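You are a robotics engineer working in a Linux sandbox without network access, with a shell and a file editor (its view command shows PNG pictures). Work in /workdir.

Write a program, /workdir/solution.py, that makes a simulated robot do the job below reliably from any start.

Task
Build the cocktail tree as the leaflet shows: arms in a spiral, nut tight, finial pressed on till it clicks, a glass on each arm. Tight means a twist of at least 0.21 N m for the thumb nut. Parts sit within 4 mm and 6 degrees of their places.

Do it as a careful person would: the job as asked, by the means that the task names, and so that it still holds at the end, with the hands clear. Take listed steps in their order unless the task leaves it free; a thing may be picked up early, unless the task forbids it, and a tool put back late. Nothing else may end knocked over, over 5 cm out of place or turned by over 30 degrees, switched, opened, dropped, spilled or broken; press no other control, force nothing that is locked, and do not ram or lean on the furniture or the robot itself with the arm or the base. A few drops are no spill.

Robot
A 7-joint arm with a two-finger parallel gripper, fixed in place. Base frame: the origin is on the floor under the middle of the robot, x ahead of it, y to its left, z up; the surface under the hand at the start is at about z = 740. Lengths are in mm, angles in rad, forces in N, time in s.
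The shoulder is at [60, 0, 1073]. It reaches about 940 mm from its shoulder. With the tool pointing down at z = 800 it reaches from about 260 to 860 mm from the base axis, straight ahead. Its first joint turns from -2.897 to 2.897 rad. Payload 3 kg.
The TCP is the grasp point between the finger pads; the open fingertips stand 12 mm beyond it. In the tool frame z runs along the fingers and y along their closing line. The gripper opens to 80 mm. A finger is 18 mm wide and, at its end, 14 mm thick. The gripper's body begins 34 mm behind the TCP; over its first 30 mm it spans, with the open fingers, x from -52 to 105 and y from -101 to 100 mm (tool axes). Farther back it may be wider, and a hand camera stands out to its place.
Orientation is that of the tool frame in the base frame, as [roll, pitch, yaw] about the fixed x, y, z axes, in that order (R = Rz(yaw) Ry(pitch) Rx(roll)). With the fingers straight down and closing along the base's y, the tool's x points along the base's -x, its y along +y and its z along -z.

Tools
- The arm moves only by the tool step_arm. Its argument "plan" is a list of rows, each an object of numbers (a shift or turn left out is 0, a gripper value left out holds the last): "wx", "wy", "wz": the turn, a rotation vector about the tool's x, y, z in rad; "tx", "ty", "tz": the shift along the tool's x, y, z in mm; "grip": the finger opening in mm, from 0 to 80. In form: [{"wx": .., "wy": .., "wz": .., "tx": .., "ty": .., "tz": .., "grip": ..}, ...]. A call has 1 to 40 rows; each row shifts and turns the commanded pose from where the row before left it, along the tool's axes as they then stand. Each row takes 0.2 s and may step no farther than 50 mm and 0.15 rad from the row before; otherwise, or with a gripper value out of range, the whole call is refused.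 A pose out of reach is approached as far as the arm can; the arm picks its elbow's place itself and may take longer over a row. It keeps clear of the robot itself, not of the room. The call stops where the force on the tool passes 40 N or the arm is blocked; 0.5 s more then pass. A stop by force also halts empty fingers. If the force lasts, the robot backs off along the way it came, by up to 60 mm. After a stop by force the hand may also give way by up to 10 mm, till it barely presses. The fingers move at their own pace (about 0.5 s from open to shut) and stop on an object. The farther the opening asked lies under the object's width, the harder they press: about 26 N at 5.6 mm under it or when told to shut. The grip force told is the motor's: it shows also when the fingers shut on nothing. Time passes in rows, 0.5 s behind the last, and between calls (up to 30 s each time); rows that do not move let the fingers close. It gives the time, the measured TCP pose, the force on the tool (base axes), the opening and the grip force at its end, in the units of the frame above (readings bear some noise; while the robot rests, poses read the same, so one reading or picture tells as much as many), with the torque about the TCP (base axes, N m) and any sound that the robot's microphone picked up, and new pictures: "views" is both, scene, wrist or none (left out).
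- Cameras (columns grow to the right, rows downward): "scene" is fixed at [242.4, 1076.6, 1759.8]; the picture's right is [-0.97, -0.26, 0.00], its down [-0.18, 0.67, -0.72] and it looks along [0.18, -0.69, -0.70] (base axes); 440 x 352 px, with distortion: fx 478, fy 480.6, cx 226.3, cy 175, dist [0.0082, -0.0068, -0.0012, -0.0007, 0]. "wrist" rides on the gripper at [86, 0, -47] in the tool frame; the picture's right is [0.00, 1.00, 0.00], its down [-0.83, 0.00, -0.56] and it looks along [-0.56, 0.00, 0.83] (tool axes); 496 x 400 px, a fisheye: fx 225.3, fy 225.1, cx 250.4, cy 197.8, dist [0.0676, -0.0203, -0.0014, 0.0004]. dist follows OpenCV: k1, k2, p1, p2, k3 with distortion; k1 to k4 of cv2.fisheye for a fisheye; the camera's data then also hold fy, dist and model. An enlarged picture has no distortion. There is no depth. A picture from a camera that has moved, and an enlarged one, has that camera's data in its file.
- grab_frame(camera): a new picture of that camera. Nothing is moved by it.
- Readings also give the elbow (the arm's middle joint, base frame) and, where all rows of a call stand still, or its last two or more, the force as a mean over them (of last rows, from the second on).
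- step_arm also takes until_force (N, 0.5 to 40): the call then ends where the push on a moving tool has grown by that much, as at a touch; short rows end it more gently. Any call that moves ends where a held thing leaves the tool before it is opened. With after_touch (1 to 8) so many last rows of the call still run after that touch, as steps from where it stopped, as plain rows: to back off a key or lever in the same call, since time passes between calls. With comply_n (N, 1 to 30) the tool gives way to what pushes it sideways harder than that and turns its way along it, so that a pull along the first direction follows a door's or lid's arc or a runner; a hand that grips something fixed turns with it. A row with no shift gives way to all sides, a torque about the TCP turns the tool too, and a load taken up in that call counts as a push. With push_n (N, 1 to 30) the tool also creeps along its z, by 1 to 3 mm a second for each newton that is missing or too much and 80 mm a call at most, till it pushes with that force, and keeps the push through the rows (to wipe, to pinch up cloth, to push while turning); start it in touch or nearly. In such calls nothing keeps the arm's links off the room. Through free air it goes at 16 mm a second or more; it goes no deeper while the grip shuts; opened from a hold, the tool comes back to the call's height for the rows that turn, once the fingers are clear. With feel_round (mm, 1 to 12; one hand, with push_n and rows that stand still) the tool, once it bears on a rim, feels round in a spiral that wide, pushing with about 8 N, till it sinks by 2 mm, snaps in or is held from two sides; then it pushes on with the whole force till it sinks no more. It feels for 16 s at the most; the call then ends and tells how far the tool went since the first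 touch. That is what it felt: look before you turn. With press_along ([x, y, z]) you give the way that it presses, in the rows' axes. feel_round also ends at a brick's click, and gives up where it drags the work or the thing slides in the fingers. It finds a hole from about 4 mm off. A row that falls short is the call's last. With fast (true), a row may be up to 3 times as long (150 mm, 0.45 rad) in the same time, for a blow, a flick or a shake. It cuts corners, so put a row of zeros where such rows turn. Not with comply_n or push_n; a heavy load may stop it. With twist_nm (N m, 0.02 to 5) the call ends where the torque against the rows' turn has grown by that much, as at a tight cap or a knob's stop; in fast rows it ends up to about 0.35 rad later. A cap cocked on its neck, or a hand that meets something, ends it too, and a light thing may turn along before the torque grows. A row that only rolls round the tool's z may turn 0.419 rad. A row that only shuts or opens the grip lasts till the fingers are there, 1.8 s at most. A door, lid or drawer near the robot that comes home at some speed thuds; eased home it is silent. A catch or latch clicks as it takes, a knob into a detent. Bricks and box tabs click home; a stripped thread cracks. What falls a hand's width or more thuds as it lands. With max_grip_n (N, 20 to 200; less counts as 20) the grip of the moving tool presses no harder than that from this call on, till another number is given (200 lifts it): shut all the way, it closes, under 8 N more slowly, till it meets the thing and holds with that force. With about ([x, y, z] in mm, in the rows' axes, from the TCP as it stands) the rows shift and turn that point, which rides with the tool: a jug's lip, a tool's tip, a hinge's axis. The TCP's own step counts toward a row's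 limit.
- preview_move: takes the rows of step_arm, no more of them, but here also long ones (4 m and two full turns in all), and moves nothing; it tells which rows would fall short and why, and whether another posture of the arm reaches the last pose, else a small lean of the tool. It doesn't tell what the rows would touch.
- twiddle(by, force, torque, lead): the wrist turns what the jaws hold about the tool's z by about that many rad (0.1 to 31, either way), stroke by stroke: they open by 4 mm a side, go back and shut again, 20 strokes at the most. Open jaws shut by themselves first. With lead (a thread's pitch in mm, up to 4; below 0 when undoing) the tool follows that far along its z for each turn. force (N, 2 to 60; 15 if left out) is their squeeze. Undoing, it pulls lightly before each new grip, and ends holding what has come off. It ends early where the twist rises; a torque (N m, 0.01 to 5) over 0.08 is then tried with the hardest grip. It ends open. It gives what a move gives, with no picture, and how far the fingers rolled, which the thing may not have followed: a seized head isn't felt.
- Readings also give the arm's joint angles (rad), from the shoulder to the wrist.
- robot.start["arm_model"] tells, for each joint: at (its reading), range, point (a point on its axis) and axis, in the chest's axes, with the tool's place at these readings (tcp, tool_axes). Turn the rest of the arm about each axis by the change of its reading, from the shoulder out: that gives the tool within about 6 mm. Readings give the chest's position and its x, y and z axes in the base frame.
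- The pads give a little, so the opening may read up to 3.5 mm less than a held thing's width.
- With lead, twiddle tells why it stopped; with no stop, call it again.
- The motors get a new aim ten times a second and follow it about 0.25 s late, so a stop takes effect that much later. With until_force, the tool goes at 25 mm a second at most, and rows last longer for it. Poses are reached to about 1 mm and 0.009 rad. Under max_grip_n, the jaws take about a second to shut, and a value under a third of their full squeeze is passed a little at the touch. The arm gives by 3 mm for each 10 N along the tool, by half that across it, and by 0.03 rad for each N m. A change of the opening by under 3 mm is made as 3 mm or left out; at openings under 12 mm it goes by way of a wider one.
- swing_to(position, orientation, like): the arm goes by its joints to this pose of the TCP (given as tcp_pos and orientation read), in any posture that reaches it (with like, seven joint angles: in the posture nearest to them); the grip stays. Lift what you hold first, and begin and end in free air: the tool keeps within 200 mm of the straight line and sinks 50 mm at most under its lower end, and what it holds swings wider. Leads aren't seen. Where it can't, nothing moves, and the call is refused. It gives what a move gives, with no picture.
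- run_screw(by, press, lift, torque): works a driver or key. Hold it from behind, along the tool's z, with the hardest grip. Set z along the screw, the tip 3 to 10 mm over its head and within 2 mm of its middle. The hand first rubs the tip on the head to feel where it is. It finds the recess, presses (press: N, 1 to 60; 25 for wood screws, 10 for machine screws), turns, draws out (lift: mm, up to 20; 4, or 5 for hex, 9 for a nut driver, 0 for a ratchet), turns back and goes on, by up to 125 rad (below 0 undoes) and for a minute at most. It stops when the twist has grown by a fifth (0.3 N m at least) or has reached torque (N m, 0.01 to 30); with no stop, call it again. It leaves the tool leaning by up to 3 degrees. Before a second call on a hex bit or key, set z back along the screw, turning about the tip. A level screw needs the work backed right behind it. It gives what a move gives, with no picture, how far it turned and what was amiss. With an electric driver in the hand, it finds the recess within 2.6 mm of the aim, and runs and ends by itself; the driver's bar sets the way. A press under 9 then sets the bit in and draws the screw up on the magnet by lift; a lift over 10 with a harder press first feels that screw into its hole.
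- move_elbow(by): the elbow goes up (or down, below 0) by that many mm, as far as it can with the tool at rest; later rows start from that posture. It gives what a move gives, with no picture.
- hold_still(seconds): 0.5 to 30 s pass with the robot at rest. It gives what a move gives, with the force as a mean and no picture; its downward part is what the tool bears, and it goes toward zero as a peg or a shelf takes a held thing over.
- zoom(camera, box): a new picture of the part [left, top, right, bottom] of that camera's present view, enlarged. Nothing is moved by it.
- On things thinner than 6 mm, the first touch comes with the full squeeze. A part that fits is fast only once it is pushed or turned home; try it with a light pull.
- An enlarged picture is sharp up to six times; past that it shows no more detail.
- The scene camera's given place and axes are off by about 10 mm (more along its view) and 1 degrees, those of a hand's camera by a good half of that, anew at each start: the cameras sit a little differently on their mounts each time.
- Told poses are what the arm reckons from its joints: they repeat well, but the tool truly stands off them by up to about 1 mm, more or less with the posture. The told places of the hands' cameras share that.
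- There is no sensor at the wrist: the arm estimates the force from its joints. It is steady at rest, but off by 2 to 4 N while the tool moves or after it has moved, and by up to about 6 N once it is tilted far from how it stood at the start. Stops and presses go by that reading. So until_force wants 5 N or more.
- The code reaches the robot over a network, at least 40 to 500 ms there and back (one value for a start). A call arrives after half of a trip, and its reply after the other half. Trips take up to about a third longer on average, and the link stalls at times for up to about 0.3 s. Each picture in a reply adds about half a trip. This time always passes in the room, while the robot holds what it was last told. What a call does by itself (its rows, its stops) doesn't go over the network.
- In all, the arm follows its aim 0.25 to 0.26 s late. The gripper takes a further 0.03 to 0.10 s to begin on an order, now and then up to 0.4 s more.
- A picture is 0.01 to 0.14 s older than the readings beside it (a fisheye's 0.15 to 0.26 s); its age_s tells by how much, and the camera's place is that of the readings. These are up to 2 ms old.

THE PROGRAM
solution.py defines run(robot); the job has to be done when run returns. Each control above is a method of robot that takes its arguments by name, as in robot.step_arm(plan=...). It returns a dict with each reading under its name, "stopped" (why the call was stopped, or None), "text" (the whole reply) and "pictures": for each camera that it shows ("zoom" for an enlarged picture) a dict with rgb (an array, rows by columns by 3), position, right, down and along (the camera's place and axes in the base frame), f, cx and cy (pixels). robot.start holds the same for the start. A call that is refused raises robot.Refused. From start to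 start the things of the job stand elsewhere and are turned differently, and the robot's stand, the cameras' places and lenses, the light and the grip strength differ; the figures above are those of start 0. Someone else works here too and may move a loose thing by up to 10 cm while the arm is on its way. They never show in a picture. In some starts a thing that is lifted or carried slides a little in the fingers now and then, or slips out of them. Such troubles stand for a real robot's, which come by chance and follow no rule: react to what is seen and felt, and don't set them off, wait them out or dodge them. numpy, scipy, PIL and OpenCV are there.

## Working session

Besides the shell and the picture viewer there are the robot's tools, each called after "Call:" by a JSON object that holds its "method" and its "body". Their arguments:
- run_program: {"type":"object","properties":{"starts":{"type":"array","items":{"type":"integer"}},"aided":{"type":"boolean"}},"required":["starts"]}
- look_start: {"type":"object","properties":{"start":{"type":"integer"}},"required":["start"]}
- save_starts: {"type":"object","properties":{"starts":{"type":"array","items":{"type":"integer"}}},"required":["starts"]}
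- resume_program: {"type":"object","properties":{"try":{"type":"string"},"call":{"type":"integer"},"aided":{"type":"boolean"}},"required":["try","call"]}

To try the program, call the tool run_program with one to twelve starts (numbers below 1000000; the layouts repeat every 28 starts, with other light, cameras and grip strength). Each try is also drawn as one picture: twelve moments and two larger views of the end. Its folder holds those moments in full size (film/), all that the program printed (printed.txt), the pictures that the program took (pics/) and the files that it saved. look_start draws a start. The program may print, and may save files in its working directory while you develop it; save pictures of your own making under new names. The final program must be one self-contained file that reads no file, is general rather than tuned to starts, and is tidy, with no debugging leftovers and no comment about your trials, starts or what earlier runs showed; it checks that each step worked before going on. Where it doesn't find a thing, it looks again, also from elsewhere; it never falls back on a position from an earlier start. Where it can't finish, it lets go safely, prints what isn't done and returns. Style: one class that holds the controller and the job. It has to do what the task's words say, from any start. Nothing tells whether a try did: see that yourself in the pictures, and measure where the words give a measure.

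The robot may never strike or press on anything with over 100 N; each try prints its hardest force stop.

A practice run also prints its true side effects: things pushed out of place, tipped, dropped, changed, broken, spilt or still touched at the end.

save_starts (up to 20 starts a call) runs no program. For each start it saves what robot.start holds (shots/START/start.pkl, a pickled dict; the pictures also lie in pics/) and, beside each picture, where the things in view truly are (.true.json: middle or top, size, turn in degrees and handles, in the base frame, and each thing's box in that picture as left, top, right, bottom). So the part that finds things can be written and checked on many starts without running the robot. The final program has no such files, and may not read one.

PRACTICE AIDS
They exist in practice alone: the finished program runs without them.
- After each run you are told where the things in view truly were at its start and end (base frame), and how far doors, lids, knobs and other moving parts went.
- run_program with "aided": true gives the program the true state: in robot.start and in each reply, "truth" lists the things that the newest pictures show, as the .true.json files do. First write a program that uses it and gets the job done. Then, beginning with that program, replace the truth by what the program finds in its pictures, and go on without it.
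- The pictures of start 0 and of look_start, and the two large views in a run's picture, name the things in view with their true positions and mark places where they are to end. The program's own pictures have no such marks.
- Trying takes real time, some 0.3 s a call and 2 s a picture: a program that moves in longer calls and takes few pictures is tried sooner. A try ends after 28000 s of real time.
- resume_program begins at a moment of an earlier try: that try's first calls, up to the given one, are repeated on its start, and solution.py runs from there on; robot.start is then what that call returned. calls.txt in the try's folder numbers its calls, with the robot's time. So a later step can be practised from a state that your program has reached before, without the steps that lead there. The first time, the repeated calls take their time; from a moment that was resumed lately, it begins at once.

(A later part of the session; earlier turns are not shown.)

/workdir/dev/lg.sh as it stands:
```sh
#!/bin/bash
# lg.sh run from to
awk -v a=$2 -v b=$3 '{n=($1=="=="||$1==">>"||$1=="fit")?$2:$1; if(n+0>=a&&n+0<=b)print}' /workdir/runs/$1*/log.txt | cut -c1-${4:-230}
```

```bash
cd /workdir; c() { echo "--- $1"; dev/lg.sh 023_start$1 $2 $3 ${4:-175} | sed 's/<_p//; s/ Mz[-0-9.]*//'; }; c 10 94 99; c 10 186 193 330; c 10 208 210; c 14 307 320; c 1 38 52; c 13 210 212; c 13 381 383; c 0 60 62; c 18 331 338
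```

```text
--- 10
   fit 94 stud over_stud share 0.61 at [377.2  441.71 740.  ] d[-0.13 -0.32  0.  ] w[ 0. -0. -0.]
95 t164 travel<bring_camera<refind_tree p[370.2, 486.8, 1050.1] F[0.8, -0.6, -1.0] g23.1 e-18 q[ 0.5 -0.1 -0.7]  
   fit 96 foot refind_tree share 0.93 at [377.38 442.51 740.19] d[0.06 0.47 0.19] w[0. 0. 0.]
   fit 96 arm refind_tree share 0.90 at [377.25 442.54 795.46] d[-0.1  -0.1  -0.54] w[ 0.   1.6 -0.1]
>> 96 Setback: the stud is not where it was.
97 t166 rise<recover p[369.6, 487.1, 1050.1] F[-0.7, -0.5, 0.1] g23.1 e-18 q[ 0.5 -0.1 -0.7]  
98 t168 travel<bring_camera<over_stud p[423.9, 508.8, 983.5] F[-0.2, -0.4, 0.7] g23.1 e-27 q[ 0.4 -0.2  0.1]  
   fit 99 stud over_stud share 0.62 at [377.33 441.38 740.01] d[-0.05 -1.13  0.01] w[ 0. -0.  0.]
--- 10
186 t292 lower_to<descend<grab p[478.6, 77.6, 757.4] F[0.5, 0.0, -0.4] g45.1 e-154 q[-2.4 -1.2 -1.4]  
187 t293 descend<grab<take p[478.5, 77.5, 753.7] F[0.9, 0.8, -1.3] g45.1 e-156 q[-2.4 -1.2 -1.4]  
188 t294 set_grip<grab<take p[478.5, 77.6, 754.0] F[0.7, 1.0, -0.8] g22.8 e-156 q[-2.4 -1.2 -1.4]  
189 t296 raise_elbow<travel<bring_camera p[478.1, 77.7, 754.1] F[0.1, 1.7, 2.4] g22.8 e-77 q[-2.8 -0.8 -1.6]  ['out of reach, approached as far as the arm can: row 1']
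190 t300 travel<bring_camera<over_stud p[437.9, 471.3, 981.3] F[-0.3, 0.2, -1.3] g22.4 e-227 q[-1.6 -1.1  0.5]  ['out of reach, approached as far as the arm can: row 15 (row 15: joint 1 at its end (1 is at the shoulder); short by 34.0 mm and 0.087 rad)']
>> 190 Setback: the arm was stopped on its way.
191 t300 rise<recover p[437.6, 471.2, 1009.3] F[-0.8, 1.2, -0.9] g22.4 e-222 q[-1.6 -1.1  0.5]  
192 t302 raise_elbow<travel<unwind p[437.1, 471.6, 1009.1] F[-0.1, -0.5, 0.1] g22.4 e-201 q[-1.7 -0.9  0.4]  ['out of reach, approached as far as the arm can: row 1']
193 t303 travel<unwind<recover p[386.2, 405.2, 1050.6] F[1.1, 0.8, -1.4] g22.4 e-222 q[-1.4 -0.9  0.5]  
--- 10
209 t327 travel<reach_for<take p[396.7, 673.7, 823.6] F[-1.5, -0.4, 0.2] g0.0 e-9 q[ 0.1 -0.1  0.4]  
   fit 210 arm locate_part share 0.26 at [368.95 753.3  739.83] d[  4.98 -10.42  -0.17] w[-0.  0. -7.]
>> 210 Setback: the arm is not where it seemed.
--- 14
   fit 307 stud over_stud share 0.97 at [578.95 -25.3  740.02] d[ 0.15 -0.41  0.02] w[-0.  0. -0.]
308 t472 over_stud<fit_nut p[580.1, -25.7, 984.1] F[1.9, -1.0, -0.4] g29.2 e4 q[-0.5  0.  -0. ]  
   fit 309 nut look_in_hand share 0.88 at [578.36 -25.82 968.14] d[-0.53  1.11  0.54] w[-0.4  0.4  0. ]
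310 t474 settle<align<over_stud p[581.0, -26.0, 959.4] F[3.5, 1.3, 0.8] g29.2 e12 q[-0.5  0.  -0. ]  
311 t475 settle<align<over_stud p[581.2, -24.6, 960.4] F[3.8, 0.5, -0.4] g29.2 e12 q[-0.5  0.  -0. ]  
312 t476 settle<align<over_stud p[580.4, -25.0, 960.3] F[3.5, -0.1, -0.9] g29.2 e11 q[-0.5  0.  -0. ]  
313 t477 lower_to<sink<fit_nut p[580.5, -25.1, 955.6] F[2.2, 0.6, 1.1] g29.2 e13 q[-0.5  0.1 -0. ] stopped in row 3: the force on the tool changed by as much as was as
>> 313 Setback: the nut caught on the stud.
314 t478 rise<recover p[580.7, -26.1, 1011.1] F[1.6, -0.2, 0.7] g29.2 e-1 q[-0.5  0.   0. ]  
315 t479 travel<bring_camera<over_stud p[649.6, -29.2, 983.5] F[1.4, 0.3, 1.1] g29.2 e29 q[-0.4  0.1 -0.1]  
   fit 316 stud over_stud share 0.97 at [579.16 -25.61 740.02] d[ 0.21 -0.31  0.02] w[0. 0. 0.]
317 t480 over_stud<fit_nut p[580.4, -25.6, 983.9] F[1.0, 1.6, 0.6] g29.2 e4 q[-0.5  0.  -0. ]  
   fit 318 nut look_in_hand share 0.88 at [577.96 -25.62 968.19] d[-0.12  0.54  0.24] w[ 0.1 -0.3  0. ]
319 t482 settle<align<over_stud p[581.5, -25.5, 959.7] F[1.9, 0.7, 1.8] g29.2 e11 q[-0.4  0.1 -0. ]  
320 t484 lower_to<sink<fit_nut p[582.1, -24.8, 935.4] F[4.5, 1.4, 3.4] g29.2 e18 q[-0.4  0.1 -0.1] stopped in row 6: the force on the tool changed by as much as was as
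--- 1
38 t90 over_stud<fit_arm p[399.1, 294.0, 983.8] F[2.3, -0.5, 0.8] g7.0 e-9 q[-0.1  0.1 -0.4]  
   fit 39 arm look_in_hand share 0.90 at [426.77 341.55 969.39] d[0.71 0.22 0.57] w[-0.  -0.3  0.1]
40 t92 settle<align<over_stud p[399.6, 294.1, 958.6] F[-0.5, 0.2, 0.3] g7.0 e-7 q[-0.1  0.1 -0.4]  
41 t94 lower_to<sink<threaded p[399.3, 294.3, 929.0] F[1.2, 1.7, 1.8] g7.0 e-3 q[-0.1  0.1 -0.4]  
   fit 42 arm look_in_hand share 0.90 at [426.89 342.18 914.47] d[-0.25 -0.24 -0.12] w[-0.  0. -0.]
43 t96 settle<align<fit_arm p[399.3, 294.3, 928.8] F[1.2, 2.0, 1.9] g7.0 e-3 q[-0.1  0.1 -0.4]  
44 t97 lower_to<sink<threaded p[399.2, 293.9, 923.7] F[1.7, 0.4, 0.2] g7.0 e-3 q[-0.1  0.1 -0.4] stopped in row 3: the force on the tool changed by as much as was aske
   fit 45 arm look_in_hand share 0.89 at [426.97 341.57 909.41] d[0.09 0.27 0.24] w[0. 0. 0.]
>> 45 Setback: the arm's hub caught on the pole.
46 t99 rise<recover p[399.0, 294.1, 1009.3] F[1.0, 0.6, -1.1] g7.0 e-9 q[-0.1  0.1 -0.4]  
47 t101 travel<bring_camera<over_stud p[465.3, 409.3, 982.2] F[2.0, -1.4, -0.1] g7.0 e1 q[-0.   0.1 -0.3]  
   fit 48 stud over_stud share 0.87 at [426.95 341.49 740.  ] d[ 0.13 -0.31  0.  ] w[-0.  0. -0.]
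49 t103 over_stud<fit_arm p[399.1, 293.6, 982.2] F[2.0, -0.4, -0.4] g7.0 e-5 q[-0.1  0.1 -0.4]  
   fit 50 arm look_in_hand share 0.93 at [427.13 341.51 968.19] d[-0.34 -0.03  0.28] w[-0.1 -0.   0.1]
51 t105 settle<align<over_stud p[398.9, 293.7, 958.3] F[1.8, 0.9, 1.9] g7.0 e-4 q[-0.1  0.1 -0.4]  
52 t107 lower_to<sink<threaded p[399.1, 293.7, 927.4] F[2.0, -0.5, 1.4] g7.0 e-2 q[-0.1  0.1 -0.4]  
38 t79 settle<align<fit_arm p[350.1, 392.3, 926.3] F[-2.9, 0.0, -0.5] g7.3 e-1 q[ 0.2  0.1 -0.2]  
39 t80 lower_to<sink<threaded p[350.4, 392.6, 913.8] F[-1.6, -0.2, -0.6] g7.3 e-2 q[ 0.2  0.1 -0.2]  
   fit 40 arm look_in_hand share 0.92 at [376.98 442.17 900.23] d[ 0.16 -0.22  0.18] w[ 0.1  0.3 -0. ]
41 t86 lower_to<sink<fit_arm p[350.4, 392.3, 784.7] F[-1.3, 0.8, -0.2] g7.3 e-10 q[ 0.1  0.  -0.2]  
42 t88 set_grip<release<let_go p[350.4, 392.3, 784.7] F[-1.3, 0.7, 0.0] g30.1 e-10 q[ 0.1  0.  -0.2]  
43 t89 rise<let_go<fit_arm p[350.1, 392.2, 843.8] F[-0.8, -0.6, -0.5] g30.1 e-8 q[ 0.1  0.  -0.2]  
   fit 44 arm find_on_tree share 0.82 at [377.4  442.34 771.3 ] d[-0.8   0.07 -0.2 ] w[ 0.   2.7 -1.7]
== 44 do_step ('spacer', 0) 38:21
45 t92 travel<reach_for<take p[276.8, 294.6, 913.7] F[-3.1, 1.6, -1.0] g45.1 e12 q[0.1 0.1 0.4]  
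47 t94 travel<reach_for<take p[276.3, 294.8, 816.7] F[-1.8, 1.1, -2.4] g45.1 e-6 q[ 0.1 -0.1  0.5]  
   fit 48 spacer locate_part share 0.95 at [279.21 294.95 740.26] d[2.63 0.22 0.26] w[ 0. -0.  0.]
49 t96 descend<grab<take p[278.5, 295.2, 797.0] F[0.3, 0.9, -0.2] g45.1 e-10 q[ 0.1 -0.1  0.5]  
50 t98 lower_to<descend<grab p[279.5, 295.0, 755.4] F[-0.3, -1.5, 1.2] g45.1 e-10 q[ 0.  -0.2  0.6]  
51 t99 descend<grab<take p[279.4, 295.0, 753.9] F[-0.1, -0.4, 0.2] g45.1 e-9 q[ 0.  -0.2  0.6]  
52 t101 set_grip<grab<take p[279.4, 295.1, 754.0] F[0.1, -0.2, 0.6] g23.1 e-9 q[ 0.  -0.2  0.6]  
38 t84 descend<grab<take p[611.4, 178.6, 801.1] F[0.2, 1.1, 3.3] g30.4 e-71 q[ 0.5 -0.4 -3.1]  
39 t86 lower_to<descend<grab p[611.8, 178.5, 759.6] F[0.9, -0.9, 3.5] g30.4 e-75 q[ 0.4 -0.5 -3. ]  
40 t87 descend<grab<take p[611.6, 178.6, 755.2] F[0.0, -1.1, 2.4] g30.4 e-75 q[ 0.4 -0.5 -3. ]  
41 t88 set_grip<grab<take p[611.5, 178.6, 755.2] F[-0.1, -1.3, 2.4] g7.3 e-75 q[ 0.4 -0.5 -3. ]  
42 t95 travel<bring_camera<over_stud p[546.9, 29.5, 983.7] F[0.9, -0.8, 0.0] g7.3 e10 q[ 0.3  0.1 -0.3]  
   fit 43 stud over_stud share 0.85 at [472.38  10.08 739.99] d[-0.11 -0.48 -0.01] w[-0. -0. -0.]
44 t97 over_stud<fit_arm p[417.9, -5.1, 982.9] F[1.1, 0.6, 0.3] g7.3 e27 q[ 0.2  0.2 -0.5]  
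   fit 45 arm look_in_hand share 0.93 at [471.11   8.45 969.32] d[0.87 0.68 1.46] w[ 0.   0.  -0.1]
46 t98 settle<align<over_stud p[418.7, -3.8, 958.0] F[2.1, -0.7, 0.3] g7.3 e24 q[ 0.2  0.2 -0.5]  
47 t99 settle<align<over_stud p[418.8, -3.8, 957.9] F[2.3, -0.7, 0.2] g7.3 e24 q[ 0.2  0.2 -0.5]  
48 t101 lower_to<sink<threaded p[418.5, -4.1, 927.2] F[-0.4, 1.4, 0.6] g7.3 e18 q[ 0.2  0.3 -0.5]  
   fit 49 arm look_in_hand share 0.93 at [471.61   9.52 913.32] d[ 0.08 -0.09 -0.3 ] w[-0.  -0.  -0.1]
50 t102 settle<align<fit_arm p[418.6, -4.0, 928.2] F[-0.9, 1.5, 0.0] g7.3 e19 q[ 0.2  0.3 -0.5]  
51 t103 settle<align<fit_arm p[418.7, -4.0, 928.1] F[-0.6, 1.5, 0.1] g7.3 e19 q[ 0.2  0.3 -0.5]  
52 t104 settle<align<fit_arm p[419.7, -3.8, 928.0] F[-0.4, 1.2, -0.5] g7.3 e19 q[ 0.2  0.3 -0.5]  
38 t98 travel<put_down<shift p[580.6, -311.7, 835.9] F[2.1, 1.7, 0.6] g29.2 e155 q[-0.9  0.9 -0.2]  
39 t101 travel<put_down<shift p[538.2, -491.4, 802.2] F[1.7, 1.9, 0.2] g29.2 e178 q[-1.   1.   1.3]  
40 t103 raise_elbow<travel<put_down p[538.0, -491.3, 802.1] F[0.9, 0.7, 0.1] g29.2 e50 q[-0.3  0.1  1.8]  ['out of reach, approached as far as the arm can: row 1']
41 t106 lower_to<put_down<shift p[538.6, -490.6, 756.8] F[1.7, 0.0, 4.4] g29.2 e52 q[-0.3  0.1  1.8]  
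42 t107 set_grip<release<put_down p[538.8, -490.7, 755.9] F[2.6, -1.2, 1.5] g50.2 e52 q[-0.3  0.1  1.8]  
43 t108 rise<put_down<shift p[537.9, -490.5, 825.8] F[0.9, 1.6, 0.0] g50.2 e48 q[-0.3  0.   1.8]  
== 43 do_step ('arm', 0) 38:23
44 t116 travel<reach_for<take p[668.7, 84.1, 916.4] F[3.1, 0.2, 1.7] g30.2 e-4 q[ 0.1 -0.4  1.3]  
46 t117 travel<reach_for<take p[672.3, 83.5, 820.7] F[1.1, -0.1, 1.6] g30.2 e-7 q[ 0.1 -0.6  1.4]  
   fit 47 arm locate_part share 0.90 at [710.22  47.54 742.06] d[ 2.89 -1.23  2.06] w[ 0.  -0.   0.4]
48 t118 descend<grab<take p[671.1, 86.7, 800.2] F[1.0, 0.9, 1.0] g30.2 e-6 q[ 0.  -0.6  1.4]  
49 t121 lower_to<descend<grab p[670.8, 86.3, 759.0] F[0.3, 0.1, 2.0] g30.2 e-2 q[-0.  -0.6  1.4]  
50 t121 descend<grab<take p[669.8, 86.0, 755.9] F[1.5, -0.2, 3.0] g30.2 e-1 q[-0.  -0.6  1.5]  
51 t122 set_grip<grab<take p[669.8, 86.1, 756.0] F[1.6, -0.1, 2.9] g7.2 e-1 q[-0.  -0.6  1.5]  
52 t126 travel<bring_camera<over_stud p[656.5, -3.7, 983.7] F[3.9, 2.0, 1.8] g7.2 e-18 q[ 0.4  0.  -0.3]  
38 t86 descend<grab<take p[281.6, 326.1, 754.7] F[-0.3, 0.4, 1.9] g30.0 e-16 q[ 0.2  0.7 -2.2]  
39 t87 set_grip<grab<take p[281.6, 326.1, 754.7] F[0.0, 1.0, 2.5] g7.3 e-16 q[ 0.2  0.7 -2.2]  
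40 t91 travel<bring_camera<over_stud p[513.4, 409.3, 982.4] F[-0.4, -0.7, -0.3] g7.3 e4 q[-0.1  0.1 -0.4]  
   fit 41 stud over_stud share 0.85 at [476.68 341.71 740.  ] d[ 0.06  0.26 -0.  ] w[ 0.  0. -0.]
42 t93 over_stud<fit_arm p[447.2, 293.5, 982.4] F[-2.1, 2.7, -0.1] g7.3 e-5 q[-0.1  0.1 -0.5]  
   fit 43 arm look_in_hand share 0.92 at [475.4  341.53 969.14] d[0.25 0.84 1.33] w[-0.  -0.2  0.3]
44 t95 settle<align<over_stud p[446.8, 293.9, 956.5] F[-1.8, 1.5, 0.0] g7.3 e-3 q[-0.1  0.1 -0.5]  
45 t95 settle<align<over_stud p[447.5, 294.4, 957.3] F[0.5, 0.3, 1.0] g7.3 e-3 q[-0.1  0.1 -0.5]  
46 t96 settle<align<over_stud p[448.3, 293.8, 957.2] F[0.2, 0.6, 1.8] g7.3 e-3 q[-0.1  0.1 -0.5]  
47 t98 lower_to<sink<threaded p[448.4, 293.7, 927.3] F[-1.4, 0.9, 1.1] g7.3 e0 q[-0.1  0.2 -0.6]  
   fit 48 arm look_in_hand share 0.92 at [476.29 341.62 914.34] d[ 0.29 -0.55  0.08] w[0.1 0.  0. ]
49 t99 settle<align<fit_arm p[447.5, 294.2, 926.9] F[-2.0, -0.7, 1.6] g7.3 e-0 q[-0.1  0.2 -0.6]  
50 t100 settle<align<fit_arm p[448.5, 293.3, 926.7] F[-1.9, 0.4, 0.8] g7.3 e0 q[-0.1  0.2 -0.6]  
51 t101 settle<align<fit_arm p[448.4, 293.3, 926.7] F[-2.1, 0.3, 0.9] g7.3 e0 q[-0.1  0.2 -0.6]  
52 t102 lower_to<sink<threaded p[448.5, 293.4, 912.8] F[-1.0, 2.1, 1.3] g7.3 e2 q[-0.1  0.2 -0.6]  
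38 t83 lower_to<sink<threaded p[349.2, 342.7, 913.3] F[-0.3, 2.0, 0.2] g7.2 e6 q[ 0.3  0.1 -0.3]  
   fit 39 arm look_in_hand share 0.90 at [377.48 391.79 900.4 ] d[-0.28 -0.53  0.99] w[-0.  0.  0.]
40 t89 lower_to<sink<fit_arm p[348.8, 343.2, 785.0] F[2.7, 3.3, 0.3] g7.2 e-18 q[ 0.1 -0.1 -0.2]  
41 t90 set_grip<release<let_go p[348.0, 342.5, 784.1] F[0.5, 2.0, 0.1] g30.2 e-18 q[ 0.1 -0.1 -0.2]  
42 t92 rise<let_go<fit_arm p[348.2, 341.0, 844.5] F[0.6, -0.3, 0.5] g30.2 e-13 q[ 0.2  0.  -0.2]  
   fit 43 arm find_on_tree share 0.82 at [377.66 392.79 771.78] d[-0.73 -0.02  0.28] w[ 0.   2.7 -0.1]
== 43 do_step ('spacer', 0) 37:58
44 t95 travel<reach_for<take p[309.1, 167.5, 914.4] F[2.2, 0.6, 0.0] g45.4 e17 q[ 0.1  0.1 -0. ]  
46 t98 travel<reach_for<take p[309.4, 167.6, 819.3] F[0.9, 0.7, 1.8] g45.4 e2 q[0.2 0.  0. ]  
   fit 47 spacer locate_part share 0.87 at [310.   167.43 740.2 ] d[1.37 1.48 0.2 ] w[ 0. -0. -0.]
48 t99 descend<grab<take p[310.6, 169.0, 799.6] F[2.1, 1.4, 1.7] g45.4 e-4 q[ 0.2 -0.   0.1]  
49 t101 lower_to<descend<grab p[311.1, 168.8, 758.4] F[2.6, 1.2, 2.1] g45.4 e-12 q[ 0.1 -0.1  0.1]  
50 t102 descend<grab<take p[310.6, 167.6, 754.7] F[2.4, 2.0, 0.9] g45.4 e-12 q[ 0.1 -0.1  0.1]  
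51 t103 set_grip<grab<take p[310.6, 167.7, 754.8] F[2.6, 1.9, 1.1] g22.8 e-12 q[ 0.1 -0.1  0.1]  
52 t107 travel<bring_camera<over_stud p[416.5, 442.5, 982.6] F[3.0, 1.0, 1.1] g22.8 e-23 q[ 0.4 -0.1  0.1]  
38 t91 settle<align<over_stud p[448.7, 292.0, 958.8] F[-1.4, 1.1, -0.7] g7.3 e1 q[ 0.1  0.1 -0.5]  
39 t92 settle<align<over_stud p[447.6, 292.3, 958.8] F[-1.3, 1.2, -0.7] g7.3 e1 q[ 0.1  0.1 -0.5]  
40 t92 settle<align<over_stud p[448.2, 293.4, 958.5] F[-1.3, 1.3, -0.6] g7.3 e2 q[ 0.1  0.1 -0.5]  
41 t94 lower_to<sink<threaded p[448.1, 293.1, 928.4] F[-0.6, 0.2, -1.4] g7.3 e-1 q[ 0.1  0.2 -0.5]  
   fit 42 arm look_in_hand share 0.90 at [476.99 342.22 913.92] d[-0.   -0.06  0.26] w[-0.   0.  -0.2]
43 t96 settle<align<fit_arm p[448.8, 291.8, 928.6] F[0.1, 0.3, -1.6] g7.3 e-0 q[ 0.1  0.2 -0.5]  
44 t96 settle<align<fit_arm p[448.0, 292.9, 928.3] F[-0.7, 0.3, -1.8] g7.3 e-1 q[ 0.1  0.2 -0.5]  
45 t97 settle<align<fit_arm p[448.1, 292.8, 928.4] F[-0.7, 0.4, -1.8] g7.3 e-1 q[ 0.1  0.2 -0.5]  
46 t98 lower_to<sink<threaded p[448.6, 292.9, 914.0] F[0.0, 0.6, -0.7] g7.3 e-1 q[ 0.1  0.2 -0.6]  
   fit 47 arm look_in_hand share 0.89 at [476.92 342.04 899.33] d[ 0.28 -0.11 -0.25] w[ 0.1  0.  -0. ]
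48 t104 lower_to<sink<fit_arm p[448.6, 292.9, 785.4] F[-2.5, -1.7, 3.0] g7.3 e-8 q[ 0.1  0.3 -0.7]  
49 t106 set_grip<release<let_go p[448.6, 292.8, 785.4] F[-0.5, 1.5, 1.4] g30.3 e-8 q[ 0.1  0.3 -0.7]  
50 t107 rise<let_go<fit_arm p[448.5, 293.1, 844.8] F[-0.5, 1.0, 0.3] g30.3 e-2 q[ 0.1  0.2 -0.6]  
   fit 51 arm find_on_tree share 0.82 at [477.28 341.79 771.83] d[0.03 0.2  0.33] w[-0.   2.7 -0.1]
== 51 do_step ('spacer', 0) 38:41
52 t112 travel<reach_for<take p[704.4, 200.3, 915.1] F[-0.9, 1.5, 0.1] g45.2 e13 q[-0.1  0.1 -1. ]  
39 t94 travel<reach_for<take p[501.6, 156.3, 915.8] F[0.4, 1.8, 0.7] g29.9 e1 q[ 0.7 -0.3  1.3]  
41 t97 travel<reach_for<take p[504.8, 154.9, 820.7] F[0.2, 0.4, 0.8] g29.9 e-64 q[ 0.6 -0.9  1.7]  
   fit 42 arm locate_part share 0.91 at [548.49 121.8  740.85] d[ 2.11 -1.08  0.85] w[ 0.  -0.   0.4]
43 t98 descend<grab<take p[503.9, 156.1, 801.0] F[1.1, 0.3, 2.1] g29.9 e-70 q[ 0.5 -1.   1.8]  
44 t101 lower_to<descend<grab p[503.6, 156.3, 759.8] F[0.2, 2.0, 1.5] g29.9 e-76 q[ 0.4 -1.1  1.9]  
45 t102 descend<grab<take p[503.7, 156.3, 754.7] F[1.2, 1.5, 1.1] g29.9 e-77 q[ 0.4 -1.2  2. ]  
46 t104 set_grip<grab<take p[503.8, 156.3, 754.8] F[1.2, 1.6, 1.1] g7.2 e-77 q[ 0.4 -1.2  2. ]  
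47 t107 travel<bring_camera<over_stud p[652.6, -4.6, 983.9] F[-0.9, 1.9, 0.1] g7.2 e-65 q[ 0.9 -0.3 -0.1]  
   fit 48 stud over_stud share 0.85 at [579.11 -24.65 739.99] d[ 0.14 -0.11 -0.01] w[0. 0. 0.]
49 t109 over_stud<fit_arm p[523.6, -39.0, 982.6] F[0.8, 1.6, 0.0] g7.2 e75 q[ 0.9  0.5 -0.7]  
   fit 50 arm look_in_hand share 0.94 at [578.23 -24.17 965.94] d[-0.06  0.09 -2.15] w[-0.1 -1.5  0.2]
51 t112 settle<align<over_stud p[523.2, -39.0, 959.7] F[3.2, 1.6, 1.2] g7.2 e59 q[ 0.9  0.5 -0.7]  
52 t113 settle<align<over_stud p[523.4, -38.8, 959.0] F[3.5, 1.5, 0.4] g7.2 e59 q[ 0.9  0.5 -0.7]  
--- 13
211 t318 travel<reach_for<take p[687.1, 442.8, 820.9] F[0.5, 1.3, -0.3] g29.7 e-43 q[ 0.3 -0.5  0.7]  
   fit 212 arm locate_part share 0.47 at [746.45 455.7  740.3 ] d[-4.86 -0.7   0.3 ] w[ 0.   0.  -0.7]
>> 212 Setback: the arm is not where it seemed.
--- 13
381 t720 travel<fit_glass p[386.2, -11.7, 880.9] F[-0.5, 1.2, 1.6] g45.5 e54 q[ 0.6  0.8 -1.5]  
   fit 382 cup fit_glass share 0.93 at [384.9  -13.34 770.67] d[-1.07  0.    0.67] w[-0.  -0.1 -0. ]
   fit 383 glass look_in_hand share 0.93 at [385.67 -13.31 835.78] d[ 1.03 -0.6   1.37] w[ 0.1  0.  -0. ]
>> 383 Setback: the glass sits badly in the fingers.
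--- 0
61 t157 travel<reach_for<take p[330.8, -33.1, 819.1] F[0.7, 0.1, -0.8] g45.4 e9 q[ 0.4 -0.3 -0.3]  
   fit 62 spacer locate_part share 0.05 at [333.82 -27.83 740.01] d[4.82 6.61 0.01] w[0. 0. 0.]
   fit 62 spacer locate_lying share 0.05 at [322.54 -33.32 751.88] d[-0.02  0.22 -0.58] w[0. 0. 0.]
>> 62 Setback: the spacer is not where it seemed.
--- 18
   fit 331 ball locate_part share 0.97 at [ 446.93 -145.83  755.95] d[0.47 0.78 0.05] w[-0. -0. -0.]
   fit 331 finial locate_lying share 0.97 at [ 446.96 -145.82  755.96] d[ 0.06  0.01 -0.02] w[ 3.  -1.3 -0. ]
   fit 331 finial locate_lying share 0.97 at [ 446.9  -145.85  755.99] d[ 0.07 -0.    0.06] w[-11.3  -1.1   0. ]
332 t748 travel<reach_for<take p[446.9, -145.6, 820.8] F[-1.4, 2.7, 2.3] g60.0 e2 q[-0.1  0.7 -2.4]  
   fit 333 ball locate_part share 0.94 at [ 446.66 -146.68  756.18] d[-0.23 -0.83  0.28] w[ 0. -0.  0.]
   fit 333 finial locate_lying share 0.89 at [ 446.65 -146.68  756.17] d[0.26 0.01 0.08] w[-0. -0.  0.]
   fit 333 finial locate_lying share 0.95 at [ 446.65 -146.7   756.18] d[0.26 0.01 0.1 ] w[-0. -0. -0.]
>> 333 Setback: the hand has no room to take the finial.
334 t751 rise<recover p[446.7, -145.3, 921.1] F[-0.7, 0.1, 0.2] g60.0 e-9 q[-0.2  0.4 -2.1]  
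336 t758 travel<reach_for<take p[447.7, -145.9, 915.5] F[-0.9, 1.8, 0.7] g54.2 e-17 q[-0.   0.6  0.6]  
338 t761 travel<reach_for<take p[447.5, -146.2, 821.2] F[1.0, 0.8, 1.4] g54.2 e-25 q[-0.   0.7  0.5]  
```

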